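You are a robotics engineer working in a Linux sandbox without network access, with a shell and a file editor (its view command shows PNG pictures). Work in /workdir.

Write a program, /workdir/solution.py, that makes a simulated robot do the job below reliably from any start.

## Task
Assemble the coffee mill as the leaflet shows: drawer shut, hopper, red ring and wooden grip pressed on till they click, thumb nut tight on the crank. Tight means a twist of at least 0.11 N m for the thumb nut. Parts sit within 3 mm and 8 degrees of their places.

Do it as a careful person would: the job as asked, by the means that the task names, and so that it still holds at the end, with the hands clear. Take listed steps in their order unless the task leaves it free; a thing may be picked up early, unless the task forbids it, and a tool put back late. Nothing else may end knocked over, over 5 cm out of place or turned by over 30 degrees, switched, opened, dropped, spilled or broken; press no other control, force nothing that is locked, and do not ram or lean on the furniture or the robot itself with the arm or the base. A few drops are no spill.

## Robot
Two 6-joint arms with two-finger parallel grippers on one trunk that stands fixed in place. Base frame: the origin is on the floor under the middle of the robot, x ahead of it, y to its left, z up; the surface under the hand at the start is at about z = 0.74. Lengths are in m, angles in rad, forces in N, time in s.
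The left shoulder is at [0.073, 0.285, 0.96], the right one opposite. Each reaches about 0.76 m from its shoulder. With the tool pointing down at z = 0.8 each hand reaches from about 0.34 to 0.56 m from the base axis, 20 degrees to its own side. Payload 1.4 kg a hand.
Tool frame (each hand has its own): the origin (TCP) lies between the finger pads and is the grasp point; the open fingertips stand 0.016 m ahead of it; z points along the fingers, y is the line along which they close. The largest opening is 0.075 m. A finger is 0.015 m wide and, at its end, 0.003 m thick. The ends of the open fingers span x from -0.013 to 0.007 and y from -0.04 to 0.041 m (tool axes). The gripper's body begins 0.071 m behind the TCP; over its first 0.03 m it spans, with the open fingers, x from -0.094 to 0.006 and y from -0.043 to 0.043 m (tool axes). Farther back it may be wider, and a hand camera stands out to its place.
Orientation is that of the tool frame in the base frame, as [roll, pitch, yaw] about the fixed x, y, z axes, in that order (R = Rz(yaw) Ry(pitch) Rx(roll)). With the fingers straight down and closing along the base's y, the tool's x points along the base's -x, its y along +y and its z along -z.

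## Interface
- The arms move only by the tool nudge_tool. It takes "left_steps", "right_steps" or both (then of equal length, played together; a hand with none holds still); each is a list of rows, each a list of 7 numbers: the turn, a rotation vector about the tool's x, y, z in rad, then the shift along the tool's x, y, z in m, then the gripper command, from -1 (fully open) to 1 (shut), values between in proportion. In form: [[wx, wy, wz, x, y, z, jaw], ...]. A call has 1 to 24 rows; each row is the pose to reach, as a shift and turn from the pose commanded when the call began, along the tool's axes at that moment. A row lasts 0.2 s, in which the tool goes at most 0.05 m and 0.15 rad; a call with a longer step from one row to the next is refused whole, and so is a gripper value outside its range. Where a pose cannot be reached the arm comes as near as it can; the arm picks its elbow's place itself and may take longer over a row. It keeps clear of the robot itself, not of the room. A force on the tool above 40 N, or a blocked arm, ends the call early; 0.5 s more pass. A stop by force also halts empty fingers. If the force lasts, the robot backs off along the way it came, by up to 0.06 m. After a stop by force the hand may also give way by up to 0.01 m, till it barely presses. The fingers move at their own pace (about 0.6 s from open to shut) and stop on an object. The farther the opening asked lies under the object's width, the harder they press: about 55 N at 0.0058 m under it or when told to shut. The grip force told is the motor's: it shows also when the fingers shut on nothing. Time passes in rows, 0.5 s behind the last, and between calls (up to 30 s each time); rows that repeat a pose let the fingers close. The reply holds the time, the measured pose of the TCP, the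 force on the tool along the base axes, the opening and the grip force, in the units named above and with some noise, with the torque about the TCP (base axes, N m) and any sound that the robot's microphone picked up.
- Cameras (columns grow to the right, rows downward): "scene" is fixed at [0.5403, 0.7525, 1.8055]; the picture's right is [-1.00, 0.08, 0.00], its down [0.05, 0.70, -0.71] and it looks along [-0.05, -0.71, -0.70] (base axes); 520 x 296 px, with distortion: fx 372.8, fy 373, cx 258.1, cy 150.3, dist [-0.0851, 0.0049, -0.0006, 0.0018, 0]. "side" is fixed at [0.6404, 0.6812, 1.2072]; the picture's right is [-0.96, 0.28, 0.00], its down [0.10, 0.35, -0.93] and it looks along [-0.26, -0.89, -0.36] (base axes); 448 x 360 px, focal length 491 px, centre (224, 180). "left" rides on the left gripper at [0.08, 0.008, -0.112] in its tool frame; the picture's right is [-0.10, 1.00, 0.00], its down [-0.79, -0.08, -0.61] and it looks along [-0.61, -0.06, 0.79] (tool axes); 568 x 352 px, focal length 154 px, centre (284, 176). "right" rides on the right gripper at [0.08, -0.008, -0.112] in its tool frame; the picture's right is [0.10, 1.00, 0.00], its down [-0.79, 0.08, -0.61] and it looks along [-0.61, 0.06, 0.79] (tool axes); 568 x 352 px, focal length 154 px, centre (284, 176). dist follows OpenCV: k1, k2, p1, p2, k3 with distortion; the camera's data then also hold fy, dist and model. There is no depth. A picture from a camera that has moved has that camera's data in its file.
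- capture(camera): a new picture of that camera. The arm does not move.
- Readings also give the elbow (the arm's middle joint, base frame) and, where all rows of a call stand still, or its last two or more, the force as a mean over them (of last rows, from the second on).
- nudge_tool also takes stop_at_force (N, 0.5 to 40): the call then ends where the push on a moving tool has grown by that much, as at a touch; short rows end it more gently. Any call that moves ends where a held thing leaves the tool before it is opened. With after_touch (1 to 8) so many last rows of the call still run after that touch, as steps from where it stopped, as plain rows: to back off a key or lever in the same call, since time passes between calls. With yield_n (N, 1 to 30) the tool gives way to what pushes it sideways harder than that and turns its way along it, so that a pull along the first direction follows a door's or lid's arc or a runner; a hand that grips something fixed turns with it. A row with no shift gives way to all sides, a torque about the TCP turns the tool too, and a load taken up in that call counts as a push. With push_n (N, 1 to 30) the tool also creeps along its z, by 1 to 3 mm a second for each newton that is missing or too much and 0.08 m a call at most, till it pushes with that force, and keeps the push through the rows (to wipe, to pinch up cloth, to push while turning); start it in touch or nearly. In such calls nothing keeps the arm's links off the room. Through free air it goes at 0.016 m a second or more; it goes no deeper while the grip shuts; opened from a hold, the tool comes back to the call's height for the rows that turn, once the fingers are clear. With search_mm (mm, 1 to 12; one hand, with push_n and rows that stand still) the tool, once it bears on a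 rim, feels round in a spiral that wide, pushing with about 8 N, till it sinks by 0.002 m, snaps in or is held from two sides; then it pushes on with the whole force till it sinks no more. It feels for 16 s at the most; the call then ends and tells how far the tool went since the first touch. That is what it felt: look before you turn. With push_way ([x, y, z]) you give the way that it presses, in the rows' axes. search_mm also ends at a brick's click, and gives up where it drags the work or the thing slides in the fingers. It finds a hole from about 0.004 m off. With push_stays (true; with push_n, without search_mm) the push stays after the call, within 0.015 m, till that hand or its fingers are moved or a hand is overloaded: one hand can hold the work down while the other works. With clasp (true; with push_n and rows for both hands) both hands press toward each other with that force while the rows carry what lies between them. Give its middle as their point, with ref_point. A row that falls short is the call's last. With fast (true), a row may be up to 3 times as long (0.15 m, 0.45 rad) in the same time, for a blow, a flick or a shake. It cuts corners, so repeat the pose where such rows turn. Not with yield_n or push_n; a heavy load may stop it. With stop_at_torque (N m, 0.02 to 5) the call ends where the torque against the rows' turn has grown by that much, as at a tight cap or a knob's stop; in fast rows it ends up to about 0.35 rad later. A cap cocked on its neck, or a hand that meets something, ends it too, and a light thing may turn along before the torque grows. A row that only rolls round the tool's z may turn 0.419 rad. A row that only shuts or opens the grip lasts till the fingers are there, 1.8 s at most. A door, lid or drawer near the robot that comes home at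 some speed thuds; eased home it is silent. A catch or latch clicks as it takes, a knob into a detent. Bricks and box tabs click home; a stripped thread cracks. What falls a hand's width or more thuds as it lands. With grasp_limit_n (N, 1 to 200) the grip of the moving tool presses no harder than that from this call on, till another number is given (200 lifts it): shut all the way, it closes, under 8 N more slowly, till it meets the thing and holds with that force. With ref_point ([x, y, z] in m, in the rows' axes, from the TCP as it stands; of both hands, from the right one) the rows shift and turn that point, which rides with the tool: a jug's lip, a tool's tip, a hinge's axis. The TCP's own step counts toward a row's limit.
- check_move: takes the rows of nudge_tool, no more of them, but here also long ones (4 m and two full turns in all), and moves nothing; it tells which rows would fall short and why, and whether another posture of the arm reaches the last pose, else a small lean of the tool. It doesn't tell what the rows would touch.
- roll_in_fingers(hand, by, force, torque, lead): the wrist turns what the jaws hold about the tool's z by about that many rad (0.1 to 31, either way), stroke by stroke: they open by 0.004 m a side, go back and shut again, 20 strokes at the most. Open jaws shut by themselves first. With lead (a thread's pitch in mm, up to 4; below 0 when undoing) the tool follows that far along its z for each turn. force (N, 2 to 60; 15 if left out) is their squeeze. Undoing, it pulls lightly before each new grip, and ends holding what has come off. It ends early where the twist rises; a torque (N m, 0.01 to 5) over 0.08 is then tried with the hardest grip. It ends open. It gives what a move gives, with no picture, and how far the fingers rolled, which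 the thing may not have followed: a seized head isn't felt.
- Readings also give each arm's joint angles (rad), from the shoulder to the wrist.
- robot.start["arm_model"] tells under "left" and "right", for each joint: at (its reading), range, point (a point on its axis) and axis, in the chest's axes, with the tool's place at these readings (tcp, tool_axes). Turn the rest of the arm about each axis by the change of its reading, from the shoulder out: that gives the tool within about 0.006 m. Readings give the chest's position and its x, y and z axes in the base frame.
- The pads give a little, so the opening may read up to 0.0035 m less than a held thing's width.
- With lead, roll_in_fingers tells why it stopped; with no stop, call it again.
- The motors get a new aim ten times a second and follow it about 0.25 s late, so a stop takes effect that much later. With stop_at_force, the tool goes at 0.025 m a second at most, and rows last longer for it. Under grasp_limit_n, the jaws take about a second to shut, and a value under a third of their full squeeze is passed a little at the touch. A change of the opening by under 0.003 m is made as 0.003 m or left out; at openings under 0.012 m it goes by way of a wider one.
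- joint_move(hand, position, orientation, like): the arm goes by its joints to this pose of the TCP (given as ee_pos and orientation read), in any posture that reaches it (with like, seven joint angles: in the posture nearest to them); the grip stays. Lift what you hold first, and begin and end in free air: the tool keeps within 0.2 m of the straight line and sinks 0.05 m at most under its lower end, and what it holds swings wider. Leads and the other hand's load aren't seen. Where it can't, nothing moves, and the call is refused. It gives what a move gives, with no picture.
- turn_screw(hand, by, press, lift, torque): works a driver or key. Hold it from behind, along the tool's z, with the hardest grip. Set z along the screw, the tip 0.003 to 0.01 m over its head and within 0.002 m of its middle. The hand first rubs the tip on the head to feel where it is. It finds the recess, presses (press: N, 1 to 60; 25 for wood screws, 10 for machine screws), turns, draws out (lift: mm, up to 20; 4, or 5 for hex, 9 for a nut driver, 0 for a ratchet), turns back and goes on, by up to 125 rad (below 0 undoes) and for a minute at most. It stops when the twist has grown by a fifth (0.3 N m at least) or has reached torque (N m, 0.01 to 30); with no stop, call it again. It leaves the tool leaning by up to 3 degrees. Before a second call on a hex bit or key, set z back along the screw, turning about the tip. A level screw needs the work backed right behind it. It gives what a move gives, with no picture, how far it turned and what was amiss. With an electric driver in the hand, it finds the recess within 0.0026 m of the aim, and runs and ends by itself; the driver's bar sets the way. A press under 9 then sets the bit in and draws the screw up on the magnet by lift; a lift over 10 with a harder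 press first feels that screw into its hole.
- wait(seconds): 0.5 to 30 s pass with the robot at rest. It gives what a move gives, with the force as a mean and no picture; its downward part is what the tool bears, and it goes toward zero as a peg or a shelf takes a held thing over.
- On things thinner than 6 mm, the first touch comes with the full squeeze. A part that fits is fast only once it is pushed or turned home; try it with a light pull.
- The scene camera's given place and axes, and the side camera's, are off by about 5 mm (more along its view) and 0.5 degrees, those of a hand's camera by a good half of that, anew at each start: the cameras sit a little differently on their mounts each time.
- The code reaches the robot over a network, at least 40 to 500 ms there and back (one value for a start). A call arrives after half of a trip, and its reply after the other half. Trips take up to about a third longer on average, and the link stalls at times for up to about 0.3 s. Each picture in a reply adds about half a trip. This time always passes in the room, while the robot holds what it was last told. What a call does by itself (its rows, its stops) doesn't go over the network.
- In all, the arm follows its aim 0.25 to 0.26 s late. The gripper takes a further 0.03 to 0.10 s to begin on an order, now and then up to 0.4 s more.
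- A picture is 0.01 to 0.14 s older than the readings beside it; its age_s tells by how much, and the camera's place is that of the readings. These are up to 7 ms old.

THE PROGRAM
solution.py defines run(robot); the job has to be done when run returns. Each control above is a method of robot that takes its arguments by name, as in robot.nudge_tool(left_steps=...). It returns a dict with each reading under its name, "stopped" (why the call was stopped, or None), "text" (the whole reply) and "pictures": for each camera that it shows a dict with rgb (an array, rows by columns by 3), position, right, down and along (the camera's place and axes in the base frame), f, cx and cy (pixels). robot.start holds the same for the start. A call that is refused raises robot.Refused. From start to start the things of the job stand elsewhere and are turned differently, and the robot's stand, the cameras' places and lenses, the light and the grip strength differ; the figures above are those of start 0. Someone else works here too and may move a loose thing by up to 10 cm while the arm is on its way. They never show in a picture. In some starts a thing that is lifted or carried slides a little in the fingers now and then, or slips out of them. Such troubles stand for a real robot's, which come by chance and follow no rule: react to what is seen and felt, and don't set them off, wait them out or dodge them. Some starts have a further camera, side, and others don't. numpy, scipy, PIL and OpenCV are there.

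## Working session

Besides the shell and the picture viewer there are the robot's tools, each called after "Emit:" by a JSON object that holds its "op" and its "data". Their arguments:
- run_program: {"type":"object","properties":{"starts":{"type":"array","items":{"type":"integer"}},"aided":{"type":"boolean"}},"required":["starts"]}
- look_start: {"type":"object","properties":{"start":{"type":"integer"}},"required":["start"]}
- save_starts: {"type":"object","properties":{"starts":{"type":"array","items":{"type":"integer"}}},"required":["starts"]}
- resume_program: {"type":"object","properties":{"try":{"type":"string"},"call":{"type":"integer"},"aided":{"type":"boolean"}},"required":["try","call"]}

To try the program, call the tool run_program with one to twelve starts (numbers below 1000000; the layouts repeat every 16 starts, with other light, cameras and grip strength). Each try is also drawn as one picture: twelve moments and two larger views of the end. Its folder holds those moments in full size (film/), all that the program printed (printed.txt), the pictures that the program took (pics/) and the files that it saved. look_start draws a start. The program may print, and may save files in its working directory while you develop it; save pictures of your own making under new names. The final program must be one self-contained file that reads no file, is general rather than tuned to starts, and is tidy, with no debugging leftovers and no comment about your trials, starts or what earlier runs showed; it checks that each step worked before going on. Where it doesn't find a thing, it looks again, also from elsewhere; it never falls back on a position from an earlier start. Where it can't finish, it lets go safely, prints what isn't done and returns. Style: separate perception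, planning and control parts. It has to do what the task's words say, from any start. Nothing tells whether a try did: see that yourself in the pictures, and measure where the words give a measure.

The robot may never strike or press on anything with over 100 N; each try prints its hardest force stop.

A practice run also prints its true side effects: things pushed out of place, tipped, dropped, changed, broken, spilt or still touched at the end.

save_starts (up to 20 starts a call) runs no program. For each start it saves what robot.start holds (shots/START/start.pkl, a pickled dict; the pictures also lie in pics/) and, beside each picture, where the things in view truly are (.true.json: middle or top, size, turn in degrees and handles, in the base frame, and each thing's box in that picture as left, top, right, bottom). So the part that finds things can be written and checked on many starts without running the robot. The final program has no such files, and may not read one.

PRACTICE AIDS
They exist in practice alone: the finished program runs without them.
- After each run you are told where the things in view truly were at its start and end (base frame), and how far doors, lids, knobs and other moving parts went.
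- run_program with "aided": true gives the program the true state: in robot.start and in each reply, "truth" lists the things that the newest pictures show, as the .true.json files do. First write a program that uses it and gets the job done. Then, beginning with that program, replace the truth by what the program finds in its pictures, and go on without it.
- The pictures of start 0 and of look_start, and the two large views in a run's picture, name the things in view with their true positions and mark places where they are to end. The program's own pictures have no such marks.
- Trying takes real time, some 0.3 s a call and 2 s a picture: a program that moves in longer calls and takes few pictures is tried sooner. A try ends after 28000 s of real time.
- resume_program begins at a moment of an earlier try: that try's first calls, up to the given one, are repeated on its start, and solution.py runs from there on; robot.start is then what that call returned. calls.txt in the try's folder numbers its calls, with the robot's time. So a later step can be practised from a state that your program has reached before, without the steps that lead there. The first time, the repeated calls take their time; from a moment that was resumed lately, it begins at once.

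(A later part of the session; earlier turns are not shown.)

View /workdir/v/a.png

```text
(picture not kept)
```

```bash
cd /workdir && cat src/d_finding.py
```

```text
# ======================================================================================
# Perception: finding things by their colours
# ======================================================================================

Find = namedtuple("Find", "score pose")
SEARCH_YAWS = {"box": range(0, 90, 10), "drawer": range(0, 360, 15), "hopper": range(0, 180, 15),
               "stand": range(0, 90, 15), "crank": range(0, 360, 12), "burr": range(0, 180, 15)}
PATCH_STEPS, DRAWING = np.arange(-30, 31) / 14, np.s_[12:-12, 12:-12]
QUARTER_TURNS = pose(rot_z(np.arange(4) * np.pi / 2))


def disc(radius):
    return cv2.getStructuringElement(cv2.MORPH_ELLIPSE, (2 * radius + 1,) * 2)


def correlate(image, pattern):
    return cv2.matchTemplate(image.astype(np.float32), pattern.astype(np.float32), cv2.TM_CCORR)


class Patch:
    """The piece of a view round one spot, to be compared with drawings of a thing."""

    def __init__(self, view, centre, radius, others):
        self.eye, self.centre = view.pose[:3, 3], centre
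        axes = limb_pose(self.eye, centre)[:3, :2]
        self.points = centre + radius * np.stack(np.meshgrid(PATCH_STEPS, PATCH_STEPS), -1) @ axes.T
        cell = norm(np.diff(view.project(self.points[30, 30:32]), axis=0))[0] + 1e-6
        self.blur = np.hypot(0.7, min(0.7 / cell, 3))
        self.free = view.shows(self.points, others)
        self.worth = self.free[20:41, 20:41].mean() ** 2 * min(cell, 1.5)
        self.seen = colour_code(cv2.GaussianBlur(view.tints_at(self.points), (0, 0), 0.7)) * self.free[..., None]

    def compare(self, bodies):
        """How much of the colours these bodies explain (1: all, 0: as much as bare table), and after what shift."""
        rays = unit(self.points[DRAWING] - self.eye)
        material = cast(bodies, self.eye, rays.reshape(-1, 3))[1].reshape(rays.shape[:2])
        drawn = colour_code(cv2.GaussianBlur(TINT[material], (0, 0), self.blur))
        near = cv2.dilate((material != TABLE).astype(np.uint8), disc(4))
        power = (drawn ** 2).sum(-1)
        gain = 2 * correlate(self.seen, drawn) - correlate((self.seen ** 2).sum(-1), near)
        scores = gain / (0.85 * correlate(self.free, power) + 0.15 * power.sum() + 1e-6)
        row, column = np.unravel_index(scores.argmax(), scores.shape)
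        ray = self.points[row + 18, column + 18] - self.eye
        return scores.max(), self.eye + ray * (self.centre[2] - self.eye[2]) / min(ray[2], -1e-3) - self.centre


class Streaks:
    """The lines in some views that no known thing accounts for. The shiny shaft has no colour to go by, but is one."""

    # Marks along and beside the shaft (mm), and how much a line there speaks for it.
    ALONG, BESIDE, WEIGHT = np.transpose([
        *((z, 0, 1) for z in (4, 50, 64, 78, 92, 106, 119)), (-12, 0, -1), (134, 0, -1),
        *((z, y, weight) for z, weight in ((27, 0.7), (96, -0.7)) for y in (-10, 10))])

    def __init__(self, views, things):
        self.grains = {}
        for view in views:
            pixels = np.stack(np.meshgrid(*(np.arange(1, size, 3) for size in view.size)), -1)
            free = cast(things + view.robot, view.pose[:3, 3], view.rays(pixels.reshape(-1, 2)))[2] < 0
            free = cv2.erode(cv2.resize(free.reshape(pixels.shape[:2]).astype(np.float32), tuple(view.size)), disc(4))
            self.grains[view] = np.dstack([view.grain * free[..., None], free])

    def at(self, view, points):
        """Grain and weight at these points; nearer views count for more."""
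        seen = cv2.remap(self.grains[view], view.project(points).astype(np.float32), None, cv2.INTER_LINEAR)
        return seen * np.minimum(view.focal[0] / norm(points - view.pose[:3, 3]) / 450, 1)[..., None] ** 2

    def strength(self, points):
        seen = [self.at(view, points) for view in self.grains]
        return sum(norm(s[..., :2]) for s in seen) / (sum(s[..., 2] for s in seen) + 0.5)

    def scores(self, poses):
        """How well the shaft shows as a line in each of these poses (1: plainly). One view counts for little."""
        axis, counts = apply(poses, np.outer(self.ALONG * MM, UP)), []
        for view in self.grains:
            beside = unit(np.cross(poses[:, :3, 2], axis[:, 0] - view.pose[:3, 3]))
            seen = self.at(view, axis + self.BESIDE[:, None] * MM * beside[:, None])
            x, y = unit(np.diff(view.project(axis[:, :2]), axis=1)).transpose(2, 0, 1)
            along = np.maximum(seen[..., 0] * (x * x - y * y) + seen[..., 1] * 2 * x * y, 0)
            counts.append([along @ self.WEIGHT, seen[..., 2] @ self.WEIGHT.clip(0)])
        counts = np.array(counts)
        shown, possible = counts.sum(0) - 0.7 * np.take_along_axis(counts, counts[:, :1].argmax(0)[None], 0)[0]
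        return 1.7 * shown / (possible + 2)


class Finder:
    """Finds the table, the leaflet and things whose place isn't known."""

    def __init__(self, world):
        self.world = world

    def votes(self, views, height):
        """For each cell over the table: in how many views it is bare, and in how many something unknown is there."""
        points, bare, taken = TABLE_GRID + height * UP, 0, 0
        for view in views:
            shown, plain = view.shows(points, self.world.thing_bodies()), is_bare(view.tints_at(points))
            bare, taken = bare + (shown & plain), taken + (shown & ~plain)
        return bare, taken

    def map_table(self, views):
        bare, taken = self.votes(views, 0)
        _, labels = cv2.connectedComponents(cv2.morphologyEx((bare > taken).astype(np.uint8), cv2.MORPH_OPEN, disc(3)))
        top = np.pad(labels == np.bincount(labels[labels > 0], minlength=2).argmax(), 40).astype(np.uint8)
        self.world.table = cv2.erode(cv2.dilate(top, disc(30)), disc(33))[40:-40, 40:-40] > 0

    def trim_table(self, views):
        """A wall may have the table's colour: cuts the map along every long, straight edge beyond all things."""
        world = self.world
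        shown = np.array([view.shows(TABLE_GRID, world.thing_bodies()) for view in views])
        strange = sum(norm(colour_code(view.tints_at(TABLE_GRID))).clip(0, 0.5) * part
                      for view, part in zip(views, shown))
        slopes = np.stack(np.gradient(cv2.GaussianBlur(strange / shown.sum(0).clip(1), (0, 0), 1)), -1)
        cells = cv2.erode(shown.any(0).astype(np.uint8), disc(4)) > 0
        places = np.array([BETWEEN_ARMS, *(world.pose(name)[:2, 3] for name in world.known)])
        edges = []
        for way in rot_z(np.arange(360) * DEG)[:, :2, 0]:
            start = (places @ way).max() + 5 * CELL
            beyond = np.round((TABLE_GRID[cells, :2] @ way - start) / CELL).astype(int)
            lengths = np.bincount(beyond.clip(0), (slopes[cells] @ way / 0.015 - 1).clip(0, 1) * (beyond > 0) * CELL)
            sharp = lengths - (np.roll(lengths, 4) + np.roll(lengths, -4)) / 2
            edges.append((sharp.max(), way, start + sharp.argmax() * CELL))
        for length, way, distance in edges:
            if length >= max(0.4, *(other for other, other_way, _ in edges if way @ other_way > 0.8)):
                world.table &= TABLE_GRID[..., :2] @ way < distance - 15 * MM

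    def find_leaflet(self, views):
        """Looks for the place at which its pictures are dark and the gaps between them light."""
        rows = [np.array(row) for row in LEAFLET_PICTURES]
        marks = np.vstack(rows + [(row[1:] + row[:-1]) / 2 + [0, 12] for row in rows])
        signs = np.where(np.arange(len(marks)) < sum(map(len, rows)), 1, -1.5)
        marks = np.c_[marks, np.zeros(len(marks))] * MM @ LEAFLET_SLOPE.T

        def best_of(direction, distance, turn):
            places = pose(rot_z(direction)) @ pose(rot_z(turn - np.pi / 2),
                                                   np.outer(distance, [1, 0, 0]) + TABLE_Z * UP)
            scores = np.zeros(len(places))
            for some in batches(np.arange(len(places)), 20000):
                for view in views:
                    tints = view.tints_at(apply(places[some], marks))
                    scores[some] += np.clip(2.5 * (0.9 - tints[..., 2]), 0, 1) @ signs
            k = scores.argmax()
            return scores[k], places[k], (direction[k], distance[k], turn[k])

        found = best_of(*grid(np.arange(-1.3, 1.3, 0.025), np.arange(0.5, 1, 0.02), np.arange(-0.6, 0.61, 0.1)))[2]
        fine = np.linspace(-1, 1, 11)
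        score, place, _ = best_of(*grid(*(at + span * fine for at, span in zip(found, (0.03, 0.03, 0.12)))))
        self.world.fixtures = [Body(LEAFLET, place, None)] if score > 3 * len(views) else []

    def spots(self, views):
        """The middles of unknown things on the table, and how thick each is."""
        bare, taken = self.votes(views, 8 * MM)
        thickness = cv2.distanceTransform((taken > 1.5 * bare).astype(np.uint8), cv2.DIST_L2, 5)
        thickness = cv2.GaussianBlur(thickness, (0, 0), 1.5)
        in_reach = np.min([norm(TABLE_GRID[..., :2] - ARM_BASE[hand][:2]) for hand in HANDS], axis=0) < 0.82
        peaks = (thickness >= cv2.dilate(thickness, disc(4))) & (thickness > 0.3) & self.world.table & in_reach
        return TABLE_GRID[peaks], thickness[peaks] * CELL

    def weigh(self, name, views, poses):
        """The best of these poses for a thing and its riders, shifted to where the best views show it."""
        world, shape = self.world, SHAPES[name]
        group = world.group(name)
        riders = [(SHAPES[other], inv(world.pose(name)) @ world.pose(other)) for other in group]
        centre = apply(poses, shape.middle[None]).mean((0, 1))
        patches = [Patch(view, centre, shape.radius, world.thing_bodies(group)) for view in views]
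        patches = sorted([p for p in patches if p.worth > 0.03], key=lambda p: -p.worth)[:4]
        if not patches:
            return Find(np.nan, poses[0])
        worth = np.array([p.worth for p in patches])
        results = [[p.compare([(s, T @ on) for s, on in riders]) for p in patches] for T in poses]
        scores = np.array([[max(score, -0.5) for score, _ in row] for row in results]) @ worth / worth.sum()
        best = scores.argmax()
        return Find(scores[best], shift(np.median([way for _, way in results[best]], axis=0)) @ poses[best])

    def search(self, name, views, rest):
        """The likeliest poses of a thing that rests on the table in this way, the best first."""
        shape = SHAPES[name]
        yaws = np.array(range(0, 360, 15) if np.sin(rest.lean) > 0.1 else SEARCH_YAWS.get(name, [0])) * DEG
        rests = resting(name, rest.lean, rest.spins)

        def best_at(spot, yaws, rests):
            return self.weigh(name, views, np.vstack([pose(rot_z(yaws), [*spot[:2], TABLE_Z]) @ T for T in rests]))

        def ranked(finds):
            return sorted([find for find in finds if find.score > 0], key=lambda find: -find.score)

        rough = ranked(best_at(spot, yaws[::2], rests[:1]) for spot, thickness in zip(*self.spots(views))
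                       if 0.25 * shape.half[:2].min() < thickness + 2 * MM < 1.3 * shape.radius)
        return ranked(best_at(apply(find.pose, shape.middle), yaws, rests) for find in rough[:3])

    def search_shaft(self, views):
        """The likeliest poses of the dropped shaft: back in its stand, lying, or leaning with either end."""
        shape, things, random = SHAPES["shaft"], self.world.thing_bodies(), np.random.default_rng(0)
        streaks, in_stand = Streaks(views, things), self.world.pose("stand") @ SHAFT_IN_STAND

        def poses(x, y, yaw, lean):
            R = rot_z(yaw) @ rot_y(lean)
            return pose(R, np.c_[np.c_[x, y] - 75 * MM * R[:, :2, 2], TABLE_Z + foot_height("shaft", R)])

        finds = [Find(streaks.scores(in_stand[None])[0] + 0.15, in_stand)]
        for lean, leans in ((RESTS["shaft"][1].lean, False), (60 * DEG, True), (80 * DEG, True), (109 * DEG, True)):
            strength = (streaks.strength(TABLE_GRID + apply(resting("shaft", lean), 75 * MM * UP) * UP)
                        * self.world.table)
            cell, yaw = grid(strength.argsort(None)[-250:], np.arange(0, 360, 4) * DEG)
            guesses = np.c_[TABLE_GRID.reshape(-1, 3)[cell.astype(int), :2], yaw, np.full(len(yaw), lean)]
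            guesses = guesses[streaks.scores(poses(*guesses.T)).argsort()[-600:]]
            for scatter in np.outer([1, 0.8, 0.5, 0.3, 0], [6 * MM, 6 * MM, 3 * DEG, 3 * DEG * leans]):
                tried = poses(*guesses.T)
                gap = gaps([(shape, tried)], things, 30 * MM)
                scores = streaks.scores(tried) - 30 * np.maximum(-gap, gap * leans)
                guesses = (np.repeat(guesses[scores.argsort()[-15:]], 40, axis=0)
                           + scatter * random.normal(size=(600, 4)))
            finds.append(Find(scores.max(), tried[scores.argmax()]))
        return finds

    def search_all(self, name, views, each=3):
        """The likeliest poses for each way in which a thing can rest."""
        if name == "shaft":
            return self.search_shaft(views)
        return [find for rest in RESTS[name] for find in self.search(name, views, rest)[:each]]

    def outline_scores(self, name, views, poses):
        """For each of these poses of a thing: how much of its outline is seen, less what is missed."""
        world, group = self.world, self.world.group(name)
        others, scores = world.thing_bodies(group), np.zeros(len(poses))
        for (k, T), view in itertools.product(enumerate(poses), views):
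            bodies = [Body(SHAPES[part], T @ inv(world.pose(name)) @ world.pose(part), None) for part in group]
            line = outline(view, bodies + others + view.robot, range(len(group)))
            if len(line.pixels):
                offset, clarity = find_edges(view, line, np.full(len(line.pixels), 2.5))
                scores[k] += (clarity / (1 + (offset / 2) ** 2) - 0.25).sum()
        return scores

    def best_turn(self, name, views, turns, margin=0.0, droop=0.0):
        """The turn about its axis in which a thing's outline is best seen. `margin` favours the first."""
        poses = self.world.pose(name) @ pose(rot_z(turns) @ rot_y(droop))
        scores = self.outline_scores(name, views, poses)
        scores = (2 * scores + np.roll(scores, 1) + np.roll(scores, -1)) / 4
        return poses[scores.argmax() if scores.max() > scores[0] + margin else 0]

    def darkness(self, views):
        """For each side of the box: over 0 if it shows the dark opening, under 0 if plain wood, 0 if it isn't seen."""
        sides = self.world.pose("box") @ QUARTER_TURNS
        marks = np.array([(-15, -54.5, 42), (0, -54.5, 42), (15, -54.5, 42), (-44, -54.5, 36), (44, -54.5, 36)]) * MM
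        points, darkness = apply(sides, marks), np.zeros(4)
        for view in views:
            eye = view.pose[:3, 3]
            depth = cast(self.world.thing_bodies() + view.robot, eye, unit(points - eye).reshape(-1, 3))[0]
            shown = view.covers(view.project(points)) & (depth.reshape(4, -1) > norm(points - eye))
            faced = shown.all(1) & ((sides[:, :3, 1] * unit(points[:, 1] - eye)).sum(1) > 0.2)
            light = np.log(view.tints_at(points)[..., 0] + 0.05)
            darkness += faced * (light[:, 3:].min(1) - light[:, :3].mean(1) - 0.3)
        return darkness


# ======================================================================================
# Perception: looking
# ======================================================================================

HARDLY_SEEN, SURELY_SEEN, CHANCE_EDGES = 0.4, 0.7, 5
SHAFT_SLIDES = np.arange(-12, 37, 6) * MM
POSSIBLE, LIKELY, PLAIN, CERTAIN = 0.45, 0.6, 0.7, 0.8
LANDMARKS, SMALL_THINGS = ("box", "hopper", "drawer"), ("stand", "ring", "nut", "grip", "crank", "burr", "shaft")


class Lookout:
    """Takes pictures and keeps the belief in step with them."""

    def __init__(self, robot, world):
        self.robot, self.world, self.finder = robot, world, Finder(world)
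        self.fixed_cameras = [name for name in world.cameras if name not in HANDS]
        self.matches = {}

    def shoot(self, *cameras):
        return [View(name, self.robot.capture(camera=name)["pictures"][name], self.world.readings) for name in cameras]

    def look(self, *cameras):
        """Follows the known things in new pictures, also if they have slid a little; forgets those that are gone."""
        world, views = self.world, self.shoot(*cameras)
        before = world.save()
        self.matches = world.follow(views)
        for name in SHAPES:
            if self.matches.get(name, 1) < SURELY_SEEN and (world.holder(name) or name in world.loose()):
                before = self.follow_slide(name, views, before)
        for name in world.loose():
            if self.matches.get(name, 1) < HARDLY_SEEN and self.is_gone(name, views):
                world.forget(name)
        return views

    def follow_slide(self, name, views, before):
        """Follows anew from the belief `before`, allowing that the thing has slid; tells the start that did best."""
        world, frame, held = self.world, self.world.things[name], self.world.holder(name)
        start, best, least = before, world.save(), max(self.matches[name] + 0.12, 0.6)
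        for slide in SHAFT_SLIDES if name == "shaft" and held and self.matches[name] < HARDLY_SEEN else [0]:
            world.restore(before)
            frame.value = frame.value @ shift(-slide * UP)
            world.loosen(name, spread(3, 4, 5, 5) if held else spread(6, 0, 0, 6))
            loosened, matches = world.save(), world.follow(views)
            if matches.get(name, 0) > least:
                start, best, least, self.matches = loosened, world.save(), matches[name], matches
        world.restore(best)
        return start

    def match(self, name, unseen=1.0):
        """How well the last look showed the outline of a thing, or of what rides on it."""
        return max((self.matches[part] for part in self.world.group(name) if part in self.matches), default=unseen)

    def near_views(self, name, views):
        """The views that show the thing's place large and free, the largest first."""
        world, shape = self.world, SHAPES[name]
        centre, others = apply(world.pose(name), shape.middle[None]), world.thing_bodies(world.group(name))
        marks = apply(world.pose(name), shape.feelers)
        sizes = {view: view.focal[0] * shape.radius / norm(view.pose[:3, 3] - centre[0]) for view in views
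                 if view.covers(view.project(centre), 20)[0] and view.shows(marks, others).mean() > 0.5}
        return dict(sorted(sizes.items(), key=lambda item: -item[1]))

    def is_gone(self, name, views):
        if max(self.near_views(name, views).values(), default=0) < 11:
            return False
        place = self.world.pose(name)
        find = self.finder.weigh(name, views, place[None])
        return self.matches[name] < 0.2 or find.score < 0.25 or norm(find.pose[:3, 3] - place[:3, 3]) > 6 * MM

    def mend_spin(self, name, views, margin=0.0):
        """Only lugs, bridge or pin tell which way a part points: tries the other ways. True if one is better."""
        frame = self.world.things[name]
        if name == "crank":
            change = pose(rot_z(np.pi), [CRANK_LENGTH * MM, 0, 0])
            as_it_is, end_for_end = self.finder.outline_scores(name, views, [frame.pose, frame.pose @ change])
            turned = end_for_end > as_it_is + CHANCE_EDGES
        elif name in TWO_ENDED:
            best = self.finder.best_turn(name, views, np.arange(0, 180, 6) * DEG, margin)
            change = pose(rot_z(wrap(yaw_of(inv(frame.pose) @ best), np.pi)))
            turned = abs(yaw_of(change)) > 9 * DEG
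        else:
            return False
        if turned:
            frame.value = frame.value @ change
            self.world.loosen(name, np.r_[0, 0, 0, 5 * DEG * np.abs(frame.value[:3, 2])])
            self.review(views)
        return turned

    def review(self, views):
        """Fits the belief to earlier pictures; tells how well each thing matched in most of them."""
        now, matches = self.world.readings, {}
        for view in views:
            self.world.take_readings(view.readings)
            for name, match in self.world.follow([view]).items():
                matches.setdefault(name, []).append(match)
        self.world.take_readings(now)
        return {name: np.median(values) for name, values in matches.items()}

    def take_stock(self, views):
        """First bearings. The big things are found in single pictures, and line the cameras up for the rest."""
        world, finder = self.world, self.finder
        world.put("shaft", SHAFT_IN_STAND, spread(0.5, 0.3, 0.7, 3), world.things["stand"])
        world.forget("stand")
        self.review(views)
        finder.map_table(views)
        for name in LANDMARKS:
            best, source = Find(POSSIBLE, None), None
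            for view in views:
                for find in finder.search(name, [view], RESTS[name][0])[:1] if best.score < CERTAIN else []:
                    best, source = (find, view) if find.score > best.score else (best, source)
            if source:
                world.put(name, best.pose, spread(8, 0.1, 0.02, 8))
                if self.review([source] + views).get(name, 0) < WELL_SEEN:
                    world.forget(name)
        finder.find_leaflet(views)
        finder.map_table(views)
        if "box" in world.known:
            self.face_box(views)
        self.locate(views, LIKELY, upright=True)
        finder.trim_table(views)

    def face_box(self, views):
        """Takes the likeliest side for the box's front; tells whether the opening was seen there."""
        darkness = self.finder.darkness(views)
        self.world.things["box"].value = self.world.pose("box") @ QUARTER_TURNS[darkness.argmax()]
        return darkness.max() > 0

    def locate(self, views, least, upright=False):
        """Looks for the missing things in these pictures."""
        world = self.world
        for name in LANDMARKS + SMALL_THINGS:
            if name in world.missing():
                finds = (self.finder.search(name, views, RESTS[name][0]) if upright
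                         else self.finder.search_all(name, views))
                unfound = world.save()
                best, belief = least, unfound
                for find in sorted(finds, key=lambda find: -find.score)[:5]:
                    if (find.score + 1) / 2 > best:
                        score = self.try_find(name, views, find)
                        best, belief = (score, world.save()) if score > best else (best, belief)
                        world.restore(unfound)
                world.restore(belief)

    def try_find(self, name, views, find):
        """Believes the thing to be where its colours are; tells how well colours and outline agree with that."""
        world, place, lean = self.world, find.pose, np.sin(lean_of(find.pose))
        if name in ("box", "stand"):
            turn = yaw_of(world.pose(name)) - yaw_of(place)
            place = place @ pose(rot_z(turn - wrap(turn, np.pi / 2)))
        world.put(name, place, spread(5, 0.1 + 0.8 * lean, 0.02 + 6 * lean, 8))
        near = list(self.near_views(name, views))[:5]
        self.review(near[::-1])
        self.mend_spin(name, near[:2])
        match = self.review(near[:3]).get(name, find.score)
        return (find.score + match) / 2 - 0.05 * (lean_of(place) > 0.1) if match > HARDLY_SEEN else 0

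    def reconsider(self, name, views):
        """Tries the ways in which a part may lie, also end for end, and keeps that whose outline is best seen."""
        world, finder = self.world, self.finder
        self.review(views)
        places = [world.pose(name)]
        world.forget(name)
        unfound = world.save()
        beliefs = {CHANCE_EDGES: unfound}
        places += [find.pose for find in finder.search_all(name, views, 1) if find.score > 0.2]
        for place in places:
            pivot = shift(apply(place, SHAPES[name].middle))
            for turn in (0, np.pi) if name == "crank" or np.sin(lean_of(place)) > 0.1 else (0,):
                world.restore(unfound)
                self.try_find(name, views, Find(0, pivot @ pose(rot_z(turn)) @ inv(pivot) @ place))
                beliefs[finder.outline_scores(name, views, [world.pose(name)])[0]] = world.save()
        world.restore(beliefs[max(beliefs)])
```

Emit:
{"op": "save_starts", "data": {"starts": [117]}}

```text
shots/117: start.pkl, pics/000_scene.true.json, pics/000_right.true.json, pics/000_left.true.json, pics/000_side.true.json
```

```bash
cd /workdir && cat src/c_tracking.py; cat runs/057_start117/pics/099_left.json; cat lg2.py
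```

```text
# ======================================================================================
# Perception: pictures and outlines
# ======================================================================================

Body = namedtuple("Body", "shape pose frame")
Outline = namedtuple("Outline", "points pixels normals owners inside outside")

# Colours of the materials as parts of the table's colour.
TINT = np.array([[1, 1, 1], [.40, .31, .29], [.62, .43, .27], [.75, .62, .42], [.22, .23, .26],
                 [.70, .72, .78], [.62, .48, .14], [.85, .28, .28], [.25, .25, .26], [.25, .25, .26],
                 [.40, .31, .29]])
WHITE = 180.0
STRESS_HUE = 2 * np.eye(3) - 1 / 3


def colour_code(tints):
    """Colours in a measure that is zero for the table, and in which shade counts for less than hue."""
    return np.log((tints + 0.1) / 1.1) @ (3 * np.eye(3) - 2 / 3)


def is_bare(tints):
    code = colour_code(tints)
    return (code.mean(-1) > -0.36) & (code.std(-1) < 0.17)


def stated_pose(picture):
    axes = np.c_[picture["right"], picture["down"], picture["along"]]
    return pose(Rotation.from_matrix(axes).as_matrix(), picture["position"])


class View:
    """One picture with its lens; `pose` is the best estimate of where the camera was."""

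    def __init__(self, camera, picture, readings):
        self.camera, self.readings = camera, readings
        self.image = picture["rgb"].astype(np.float32)
        self.size = np.array(self.image.shape[1::-1])
        self.focal = np.array([picture["f"], picture.get("fy", picture["f"])])
        self.centre = np.array([picture["cx"], picture["cy"]]) - 0.5
        self.lens = picture.get("dist")
        self.pose = stated_pose(picture)
        self.robot = []
        self.image *= WHITE / self.table_colour()

    def table_colour(self):
        pixels = np.c_[tuple(grid(np.arange(0, self.size[0], 6), np.arange(0, self.size[1], 6)))]
        working = (np.abs(self.on_plane(pixels, TABLE_Z)[:, :2] - [0.47, 0]) < [0.22, 0.45]).all(1)
        colours = self.image[tuple((pixels[working] if working.sum() > 150 else pixels).T[::-1])]
        return np.median(colours[colours.sum(1) >= 0.7 * np.percentile(colours.sum(1), 85)], axis=0) + 1

    def tints(self):
        """The colours as parts of the colour that the table has nearby."""
        table = is_bare(self.image / WHITE)[..., None].astype(np.float32)
        sums = cv2.GaussianBlur(np.dstack([self.image * table, table]), (0, 0), 20)
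        return self.image / ((sums[..., :3] + 0.01 * WHITE) / (sums[..., 3:] + 0.01))

    def grain(self):
        """How thin lines run at each pixel: cosine and sine of twice their angle, the smaller the fainter they are."""
        grey = self.image.mean(-1)
        behind = cv2.medianBlur(grey.clip(0, 255).astype(np.uint8), 21).astype(np.float32)
        dy, dx = np.gradient(cv2.GaussianBlur((grey - behind) / WHITE, (0, 0), 0.6))
        sums = cv2.GaussianBlur(np.dstack([dy * dy - dx * dx, -2 * dx * dy, dx * dx + dy * dy]), (0, 0), 1.2)
        return sums[..., :2] / (sums[..., 2:] + 0.03 ** 2)

    def tints_at(self, points):
        return cv2.remap(self.tints, self.project(points).astype(np.float32), None, cv2.INTER_LINEAR,
                         borderValue=(1, 1, 1))

    def shows(self, points, things):
        """Which of the points lie in the picture where neither the robot nor one of these things is."""
        free = self.covers(self.project(points))
        free[free] = cast(things + self.robot, self.pose[:3, 3], unit(points[free] - self.pose[:3, 3]))[2] < 0
        return free

    def on_plane(self, pixels, height):
        """Where the rays through these pixels come down to that height; far away if they don't."""
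        rays, eye = self.rays(pixels), self.pose[:3, 3]
        return eye + rays * ((height - eye[2]) / np.minimum(rays[:, 2:], -0.01))

    def bend(self, xy):
        """The lens's distortion of points on the unit plane."""
        k1, k2, p1, p2, k3 = self.lens
        x, y = xy[..., 0], xy[..., 1]
        rr = np.minimum(x * x + y * y, 1.5 * ((self.size / 2 / self.focal) ** 2).sum())
        skew = np.stack([2 * p1 * x * y + p2 * (rr + 2 * x * x), p1 * (rr + 2 * y * y) + 2 * p2 * x * y], -1)
        return xy * (rr * (k1 + rr * (k2 + rr * k3)))[..., None] + np.clip(skew, -0.05, 0.05)

    def local(self, points):
        return (points - self.pose[:3, 3]) @ self.pose[:3, :3]

    def project(self, points):
        q = self.local(points)
        xy = np.where(q[..., 2:] > 0.015, q[..., :2] / np.maximum(q[..., 2:], 0.015), 50.0)
        if self.lens is not None:
            xy = xy + self.bend(xy)
        return xy * self.focal + self.centre

    def rays(self, pixels):
        xy = seen = (pixels - self.centre) / self.focal
        for _ in range(0 if self.lens is None else 5):
            xy = seen - self.bend(xy)
        return unit(np.c_[xy, np.ones(len(xy))] @ self.pose[:3, :3].T)

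    def covers(self, pixels, border=3):
        return ((pixels >= border) & (pixels <= self.size - 1 - border)).all(-1)

    def slopes(self, line):
        """How far each outline point moves along its normal (px) with a twist of the scene."""
        q, n = self.local(line.points), line.normals * self.focal
        g = (np.c_[n, -(n * q[:, :2]).sum(1) / q[:, 2]] / q[:, 2:]) @ self.pose[:3, :3].T
        return np.c_[g, np.cross(line.points, g)]


def outline(view, bodies, wanted):
    """Where the bodies with the indices `wanted` should show a change of material."""
    eye, found = view.pose[:3, 3], [np.zeros((0, 10))]
    for k in wanted:
        shape, T, _ = bodies[k]
        if view.covers(view.project(apply(T, shape.corners))).any():
            p, t, inset = map(np.vstack, zip(*[s.edges(apply(inv(T), eye)) for s in shape.solids]))
            found.append(np.c_[apply(T, p), t @ T[:3, :3].T, inset @ T[:3, :3].T, np.full(len(p), k)])
    rows = np.vstack(found)
    rows = rows[view.covers(view.project(rows[:, :3]))]
    rows = rows[cast(bodies, eye, unit(rows[:, :3] - eye))[0] > norm(rows[:, :3] - eye) - 0.7 * MM]
    pixels = view.project(rows[:, :3])
    normals = unit(view.project(rows[:, :3] + 1e-4 * rows[:, 3:6]) - pixels)[:, ::-1] * [-1, 1]
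    across = np.vstack([pixels + s * normals for s in (-1.8, -0.15, 0.15, 1.8)])
    depth, material, _ = (a.reshape(4, -1) for a in cast(bodies, eye, view.rays(across)))
    keep = np.flatnonzero((material[1] != material[2]) & (material[0] == material[1]) & (material[2] == material[3]))
    keep = keep[np.unique((pixels[keep] // 2) @ [1, 1000], return_index=True)[1]]
    flip = (depth[1] > depth[2])[keep]
    points = rows[keep, :3] + rows[keep, 6:9]
    near, far = np.where(flip, material[2:0:-1, keep], material[1:3, keep])
    return Outline(points, view.project(points), normals[keep] * np.where(flip, -1, 1)[:, None],
                   rows[keep, 9].astype(int), near, far)


def likeness(change, inside, outside):
    """How strongly changes of colour speak for an edge between two materials; shadows may undo all but the hue."""
    expected = TINT[outside] - TINT[inside]
    tinge = expected - expected.mean(1, keepdims=True)
    plain = np.einsum("nsc,nc->ns", change @ STRESS_HUE, unit(expected @ STRESS_HUE))
    hue = 2 * np.maximum(np.einsum("nsc,nc->ns", change, unit(tinge) * (norm(tinge) > 0.12)[:, None]), 0)
    shaded = np.hypot(hue, np.minimum(np.abs(change.sum(-1)) / np.sqrt(3), 1.5 * hue))
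    either_way = (outside == ROBOT) | ((inside == STEEL) & (outside == TABLE))
    return np.where(either_way[:, None], norm(change @ STRESS_HUE), np.maximum(plain, shaded))


def find_edges(view, line, reach):
    """For each outline point: how far along its normal (px) the picture shows that edge, and how clearly."""
    steps = np.arange(-np.ceil(reach.max()) - 1, np.ceil(reach.max()) + 1.1, 0.5)
    profile = 0
    for aside in (-0.8, 0, 0.8):
        at = line.pixels + aside * line.normals[:, ::-1] * [1, -1]
        at = (at[:, None] + steps[:, None] * line.normals[:, None]).astype(np.float32)
        profile = profile + cv2.remap(view.image, at, None, cv2.INTER_CUBIC, borderMode=cv2.BORDER_REPLICATE) / 3
    score = likeness(profile[:, 2:] - profile[:, :-2], line.inside, line.outside)
    steps, mid = steps[2:-2], score[:, 1:-1]
    peaks = np.where((mid >= score[:, 2:]) & (mid > score[:, :-2]) & (np.abs(steps) <= reach[:, None]), mid, 0)
    best = (peaks * np.exp(-(steps / reach[:, None]) ** 2)).argmax(1)
    rows = np.arange(len(best))
    before, top, after = score[rows, best], peaks[rows, best], score[rows, best + 2]
    offset = steps[best] + 0.25 * (before - after) / np.minimum(before - 2 * top + after, -1e-6)
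    clear = top > 5
    return np.where(clear, offset, 0), np.where(clear, top ** 2 / (top ** 2 + 20 ** 2), 0)


# ======================================================================================
# Perception: one Kalman filter for the arms' errors, the cameras and the things
# ======================================================================================

def spread(xy, z, lean, yaw):
    """Standard deviations of a pose, from mm and degrees."""
    return np.array([xy * MM, xy * MM, z * MM, lean * DEG, lean * DEG, yaw * DEG])


PLAY = spread(0.7, 0.6, 0.17, 0.17)
EDGE_NOISE, EDGE_BIAS = 0.5, np.array([0.12, 0.12, 0.25])
WELL_SEEN, FEW_POINTS = 0.5, 14
CELL, BETWEEN_ARMS = 5 * MM, np.array([0.42, 0.0])
TABLE_GRID = np.stack(np.meshgrid(np.arange(0.1, 0.95, CELL), np.arange(-0.85, 0.85, CELL), TABLE_Z,
                                  indexing="ij"), -1)[:, :, 0]


def carried(R, origin):
    """Turns steps along and about the axes R, at `origin`, into twists about the base's origin."""
    x, y, z = origin
    return np.block([[R, np.array([[0, -z, y], [z, 0, -x], [-y, x, 0]]) @ R], [np.zeros((3, 3)), R]])


class Frame:
    """An uncertain pose that rides on a parent frame, or on the room."""
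    size = 6

    def __init__(self, name, parent, value):
        self.name, self.parent, self.value = name, parent, value
        self.slot = None

    def parent_pose(self):
        return np.eye(4) if self.parent is None else self.parent.pose

    @property
    def pose(self):
        return self.parent_pose() @ self.value

    def correct(self, step):
        self.value = twisted(self.value, step)

    def effect(self):
        return carried(self.parent_pose()[:3, :3], self.pose[:3, 3])


class Linkage(Frame):
    """An arm's tool pose: the read joint angles, their unknown offsets, and their sag under weight."""
    size = 10

    def __init__(self, hand, parent):
        super().__init__(hand, parent, np.array([0, 0, 0, 0, 0, 0, 0.005, 0.005, 0.05, 0.1]))
        self.q = np.zeros(6)

    def sag(self, q):
        """The lever arms of the weights that bend the second to the fifth joint."""
        shoulder, elbow, wrist, tool = chain(self.name, q)
        out, finger = rot_z(SIDE[self.name] * q[..., 0])[..., 0], tool[..., :3, 2]
        at_wrist = ((WRIST * wrist[..., :3, 0] + 0.07 * finger) * out).sum(-1)
        at_elbow = at_wrist + 1.6 * ((wrist[..., :3, 3] - elbow) * out).sum(-1)
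        at_shoulder = at_elbow + 2.8 * ((elbow - shoulder) * out).sum(-1)
        sideways = 0.07 * SIDE[self.name] * (np.cross(finger, UP) * wrist[..., :3, 2]).sum(-1)
        return np.stack([at_shoulder, at_elbow, at_wrist, sideways], -1)

    def misreading(self, q):
        return self.value[:6] + (self.sag(q) * self.value[6:]) @ np.eye(4, 6, 1)

    def mounting(self):
        return self.parent.pose @ shift(-ARM_BASE[self.name])

    def true_joints(self, q):
        return q + self.misreading(q)

    @property
    def pose(self):
        return self.mounting() @ forward(self.name, self.true_joints(self.q))

    def correct(self, step):
        self.value = self.value + step

    def effect(self):
        steps = jacobian(self.name, self.true_joints(self.q)) @ np.c_[np.eye(6), np.eye(6, 4, -1) * self.sag(self.q)]
        return carried(self.parent.pose[:3, :3], self.pose[:3, 3]) @ steps


def read_pose(reply, hand):
    return pose(Rotation.from_euler("xyz", reply[hand + "_orientation"]).as_matrix(), reply[hand + "_ee_pos"])


def limb_pose(start, end):
    z = unit(end - start)
    y = unit(np.cross(z, [0.01, 0.02, 1]))
    return pose(np.stack([np.cross(y, z), y, z], -1), start)


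class World:
    """What is believed about the arms and the things, and how surely."""

    def __init__(self, start):
        self.frames, self.cov = [], np.zeros((0, 0))
        self.links, self.tools, self.cameras, self.mounts, self.opening = {}, {}, {}, {}, {}
        for hand in HANDS:
            base = self.add(Frame("base", None, pose(rot_y(-0.015), ARM_BASE[hand])), spread(7, 5, 0.6, 0.2))
            self.links[hand] = self.add(Linkage(hand, base), [.015, .025, .025, .05, .04, .04, .01, .015, .06, .08])
            self.tools[hand] = self.add(Frame(hand, self.links[hand], np.eye(4)), PLAY)
            self.mounts[hand] = inv(read_pose(start, hand)) @ stated_pose(start["pictures"][hand])
            self.cameras[hand] = self.add(Frame("camera", self.tools[hand], self.mounts[hand]), spread(3, 3, .3, .3))
        for name, picture in start["pictures"].items():
            if name not in HANDS:
                self.cameras[name] = self.add(Frame("camera", None, stated_pose(picture)), spread(7, 7, 0.5, 0.5))
        self.things = {name: self.add(Frame(name, None, np.eye(4)), np.ones(6)) for name in SHAPES}
        self.known, self.fixtures = set(), []
        self.table = np.ones(TABLE_GRID.shape[:2], bool)
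        self.take_readings(start)

    def add(self, frame, sigma):
        frame.slot = slice(len(self.cov), len(self.cov) + frame.size)
        self.frames.append(frame)
        self.cov = np.pad(self.cov, (0, frame.size))
        self.cov[frame.slot, frame.slot] = np.diag(np.square(sigma))
        return frame

    def pose(self, name):
        return self.things[name].pose

    def tool(self, hand):
        return self.tools[hand].pose

    def put(self, name, T, sigma, parent=None):
        """Believe anew that a thing is at T, riding on `parent`; sigma is along the parent's axes."""
        frame = self.things[name]
        frame.parent = parent
        frame.value = inv(frame.parent_pose()) @ T
        self.cov[frame.slot] = self.cov[:, frame.slot] = 0
        self.known.update(self.group(name))
        self.loosen(name, sigma)

    def forget(self, name):
        self.known.difference_update(self.group(name))

    def loose(self):
        """The things that are neither held nor ride on another."""
        return [name for name, frame in self.things.items() if frame.parent is None]

    def missing(self):
        return [name for name in self.loose() if name not in self.known]

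    def holder(self, name):
        return next((hand for hand in HANDS if self.things[name].parent is self.tools[hand]), None)

    def loosen(self, name, sigma):
        slot = self.things[name].slot
        self.cov[slot, slot] += np.diag(np.square(sigma) + 1e-12)

    def take_readings(self, reply):
        self.readings = reply
        for hand in HANDS:
            self.move_joints(hand, inverse(hand, read_pose(reply, hand), 0))
            self.opening[hand] = reply[hand + "_grip_width"]

    def move_joints(self, hand, q):
        """The small error that the arm's model leaves over fades as the posture changes."""
        link, play = self.links[hand], self.tools[hand]
        way = np.abs(q - link.q).max()
        kept = np.exp(-way / 0.4 - min(way / 0.06, 0.06))
        link.q = q
        play.value = twisted(np.eye(4), kept * difference(play.value, np.eye(4)))
        self.cov[play.slot] *= kept
        self.cov[:, play.slot] *= kept
        self.cov[play.slot, play.slot] += (1 - kept ** 2) * np.diag(PLAY ** 2)

    def joints_for(self, hand, T):
        """The joint readings at which the tool truly is at T (one pose or a stack)."""
        link = self.links[hand]
        q = inverse(hand, inv(link.mounting()) @ T @ inv(self.tools[hand].value))
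        return q - link.misreading(q - link.misreading(q))

    def arm_shapes(self, hand, q, opening):
        """An arm's pieces from the fingers up, where they truly are for one or many joint readings."""
        link = self.links[hand]
        shoulder, elbow, wrist, tool = chain(hand, link.true_joints(q))
        pieces = hand_shapes(tool, opening) + [(WRIST_MOTORS, wrist), (LIMB, limb_pose(elbow, wrist[..., :3, 3])),
                                               (LIMB, limb_pose(shoulder, elbow))]
        return [(shape, link.mounting() @ T) for shape, T in pieces]

    def arm_bodies(self, hand):
        pieces = hand_shapes(self.tool(hand), self.opening[hand])
        pieces += self.arm_shapes(hand, self.links[hand].q, 0)[len(pieces):]
        return [Body(shape, T, None) for shape, T in pieces]

    def robot_bodies(self, camera):
        """The robot as a camera sees it; only a hand's own fingers are followed."""
        bodies = [Body(TRUNK, np.eye(4), None)]
        for hand in HANDS:
            arm = self.arm_bodies(hand)
            bodies += [b._replace(frame=self.tools[hand]) for b in arm[:2]] + [arm[2]] if hand == camera else arm
        return bodies

    def on_table(self, points):
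        """Which of the stacked point sets lie wholly over the table."""
        cells = np.clip((points - TABLE_GRID[0, 0])[..., :2] // CELL, 0, np.array(self.table.shape) - 1).astype(int)
        return self.table[cells[..., 0], cells[..., 1]].all(-1)

    def thing_bodies(self, without=()):
        return [Body(SHAPES[name], self.pose(name), self.things[name])
                for name in SHAPES if name in self.known and name not in without] + self.fixtures

    def group(self, name):
        """The thing and all that rides on it."""
        return [name] + [rider for other, frame in self.things.items() if frame.parent is self.things[name]
                         for rider in self.group(other)]

    def motion(self, frame):
        """The twist of a frame for a step in each of the filter's unknowns."""
        S = np.zeros((6, len(self.cov)))
        while frame is not None:
            S[:, frame.slot] = frame.effect()
            frame = frame.parent
        return S

    def save(self):
        return [(f.parent, f.value) for f in self.frames], self.cov.copy(), set(self.known)

    def restore(self, saved):
        for frame, (parent, value) in zip(self.frames, saved[0]):
            frame.parent, frame.value = parent, value
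        self.cov, self.known = saved[1].copy(), set(saved[2])

    def sightings(self, view, names, narrowing):
        """The edges that one picture shows near the outlines, for each followed frame."""
        view.pose = self.cameras[view.camera].pose
        bodies = self.thing_bodies() + self.robot_bodies(view.camera)
        line = outline(view, bodies, [k for k, b in enumerate(bodies) if b.frame and b.frame.name in names])
        unsure = (line.inside == ROBOT) | ((line.inside == LID) & (line.outside == CHERRY))
        line = Outline(*(a[~unsure] for a in line))
        slopes, camera = view.slopes(line), self.motion(self.cameras[view.camera])
        groups, reach = [], np.full(len(slopes), 2.0)
        for frame in dict.fromkeys(bodies[k].frame for k in line.owners):
            own = np.isin(line.owners, [k for k, b in enumerate(bodies) if b.frame is frame])
            if own.sum() >= 5:
                S = self.motion(frame) - camera
                doubt = np.sqrt(((slopes[own] @ (S @ self.cov @ S.T)) * slopes[own]).sum(1))
                reach[own] = np.maximum(np.minimum(2.5 * doubt, 16) * narrowing, 2)
                groups.append((frame.name, own, S))
        if not groups:
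            return []
        offset, clarity = find_edges(view, line, reach)
        return [Sighting(name, S, np.c_[slopes[own], line.normals[own], np.ones(own.sum())],
                         offset[own], clarity[own], reach[own], (line.inside[own] != STEEL) + 0.25)
                for name, own, S in groups]

    def fit(self, views, names):
        """Corrects the belief by the outlines of `names`; tells for each how much of it was seen in place."""
        prior, total = np.linalg.inv(self.cov), np.zeros(len(self.cov))
        for round_ in range(9):
            seen = [s for view in views for s in self.sightings(view, names, 0.65 ** round_)]
            step = np.zeros(len(total))
            for strictness in (1, 2, 3, 3):
                H, b = prior.copy(), -prior @ total
                for sighting in seen:
                    own_H, own_b = sighting.equations(step, strictness)
                    H, b = H + own_H, b + own_b
                step = np.linalg.solve(H, b)
            for frame in self.frames:
                frame.correct(step[frame.slot])
            total += step
            if all(s.reach.max() <= 2 and np.abs(s.moved(step)).mean() < 0.25 for s in seen):
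                break
        cov = np.linalg.inv(H)
        self.cov = (cov + cov.T) / 2
        counts = {}
        for sighting in seen:
            counts[sighting.name] = counts.get(sighting.name, 0) + sighting.count(step)
        return {name: hits / points for name, (hits, points) in counts.items() if points >= FEW_POINTS}

    def follow(self, views):
        """Fits all known things; those that aren't where they were are left out of the correction."""
        names, saved, matches = self.known | set(HANDS), self.save(), {}
        while True:
            matches.update(self.fit(views, names))
            missing = {name for name in names if matches.get(name, 1) < WELL_SEEN}
            if not missing:
                break
            names -= missing
            self.restore(saved)
        for view in views:
            view.pose, view.robot = self.cameras[view.camera].pose, self.robot_bodies(view.camera)
        return matches


class Sighting(namedtuple("Sighting", "name motion slopes offset clarity reach weight")):
    """The edges found for one frame in one picture. They share a small unknown shift and swelling."""

    def moved(self, step):
        return self.slopes[:, :6] @ (self.motion @ step)

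    def equations(self, step, strictness):
        miss = (self.offset - self.moved(step)) * strictness / (self.reach + 0.5)
        weighted = self.slopes.T * (self.clarity / (1 + miss ** 2) ** 2 / (EDGE_NOISE * self.reach / 2) ** 2)
        H, b = weighted @ self.slopes, weighted @ self.offset
        shared = H[:6, 6:] @ np.linalg.inv(H[6:, 6:] + np.diag(EDGE_BIAS ** -2))
        return self.motion.T @ (H[:6, :6] - shared @ H[6:, :6]) @ self.motion, self.motion.T @ (b[:6] - shared @ b[6:])

    def count(self, step):
        hit = (np.abs(self.offset - self.moved(step)) < 1) & (self.clarity > 0.15)
        return np.array([self.weight[hit].sum(), self.weight.sum()])


{"position": [0.2457, 0.0479, 0.8637], "right": [-0.5283, 0.8478, 0.0452], "down": [0.2974, 0.1349, 0.9452], "along": [0.7953, 0.5129, -0.3234], "f": 154.1, "cx": 284.0, "cy": 176.0, "age_s": 0.023}import pickle,cv2,numpy as np
from tp import *
from mont import mont
np.set_printoptions(precision=2,suppress=True,linewidth=200)
def load(run):
    import glob
    d=pickle.load(open(glob.glob(f'runs/{run}/log.pkl')[0],'rb')); return d
def picture(d,i):
    (c,p),=d['log'][i]['reply']['pictures'].items()
    return c,{**p,'rgb':cv2.imdecode(p['rgb'],1)}
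def view(d,i): return View(*picture(d,i),([d['start']]+[l['reply'] for l in d['log'][:i] if l['call']!='capture'])[-1])
def caps(d): return [i for i,l in enumerate(d['log']) if l['call']=='capture']
def world_at(d,i):
    w=World(d['start']); s=d['log'][i]['world']
    for f,(p,v) in zip(w.frames,s['frames']): f.parent=None if p is None else w.frames[p]; f.value=v
    n=len(s['cov']); w.cov[:n,:n]=s['cov']; w.known=set(s['known']); w.opening=dict(s['opening'])
    for h in HANDS: w.links[h].q=s['q'][h]
    return w
def crop(v,w,centre,half=45,scale=4,draw=False,gamma=.6):
    v.pose=w.cameras[v.camera].pose
    c=v.project(np.array([centre]))[0]
    up=v.project(np.array([centre])+[0,0,.01])[0]-c; a=np.degrees(np.arctan2(up[0],-up[1]))
    M=cv2.getRotationMatrix2D(tuple(map(float,c)),float(a),scale); M[:,2]+=half*scale-c
    im=cv2.warpAffine((255*np.clip(v.image[...,::-1]/255,0,1)**gamma).astype(np.uint8),M,(int(2*half*scale),)*2,flags=cv2.INTER_CUBIC)
    if draw:
        bodies=w.thing_bodies()+w.robot_bodies(v.camera)
        line=outline(v,bodies,[k for k,b in enumerate(bodies) if b.frame])
        if len(line.pixels):
          off,cl=find_edges(v,line,np.full(len(line.pixels),2.5)); f=lambda p:tuple((M[:,:2]@p+M[:,2]).round().astype(int))
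          for p,n,o,c in zip(line.pixels,line.normals,off,cl):
            if draw>1 and c>.15: cv2.line(im,f(p),f(p+n*o*3),(0,0,255))
            cv2.circle(im,f(p),1 if scale>3 else 0,(0,255,0) if c>.15 else (255,0,0),-1)
    return im
def truth_at(d,i):
    t={}
    for l in [dict(reply=d['start'])]+d['log'][:i+1]: t.update({NAMES[x['name']]:x for x in l['reply'].get('truth') or []})
    return t
def strip(run,calls,name,half=45,scale=3,draw=0,out='v/a.png',cols=4,point=None):
    d=load(run) if isinstance(run,str) else run; ims=[];lab=[]
    for i in calls:
        if d['log'][i]['call']!='capture': continue
        w=world_at(d,i); v=view(d,i); t=truth_at(d,i)
        c=point if point is not None else t[name]['centre'] if name in t else apply(w.pose(name),SHAPES[name].middle)
        ims.append(crop(v,w,np.array(c),half,scale,draw)); lab.append('%d %s'%(i+1,v.camera))
    mont(ims,out,cols,labels=lab)
def full_world(d,i):
    w=world_at(d,i); w.table=np.unpackbits(d['table'])[:w.table.size].reshape(w.table.shape)>0
    w.fixtures=[Body(LEAFLET,T,None) for T in d['fix']]; w.readings=view(d,i).readings
    return w
def groups(d,first=28):
    g=[]
    for i in caps(d):
        if i<first: continue
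        if g and g[-1][-1]==i-1 and np.array_equal(d['log'][i]['world']['cov'],d['log'][i-1]['world']['cov']) and d['log'][i]['world']['known']==d['log'][i-1]['world']['known']: g[-1].append(i)
        else: g.append([i])
    return g
def err(w,t,name):
    T=w.pose(name); c=apply(T,SHAPES[name].middle)
    return (c-t[name]['centre'])*1e3
def aims_at(d,upto):
    """commanded joints after call number upto"""
    m=max((m for m in d['marks'].values() if m['call']<=upto),key=lambda m:m['call'])
    T={h:forward(h,m['arms'][h][0]) for h in HANDS}; jaw={h:m['arms'][h][2] for h in HANDS}
    for l in d['log'][m['call']:upto]:
        for h in HANDS:
            if h+'_steps' in l['args']:
                r=l['args'][h+'_steps'][-1]; T[h]=T[h]@pose(rot_exp(r[:3]),r[3:6]); jaw[h]=r[6]
                if l['reply']['stopped']: T[h]=read_pose(l['reply'],h)
    return {h:inverse(h,T[h]) for h in HANDS},jaw,{h:m['arms'][h][1] for h in HANDS}
```

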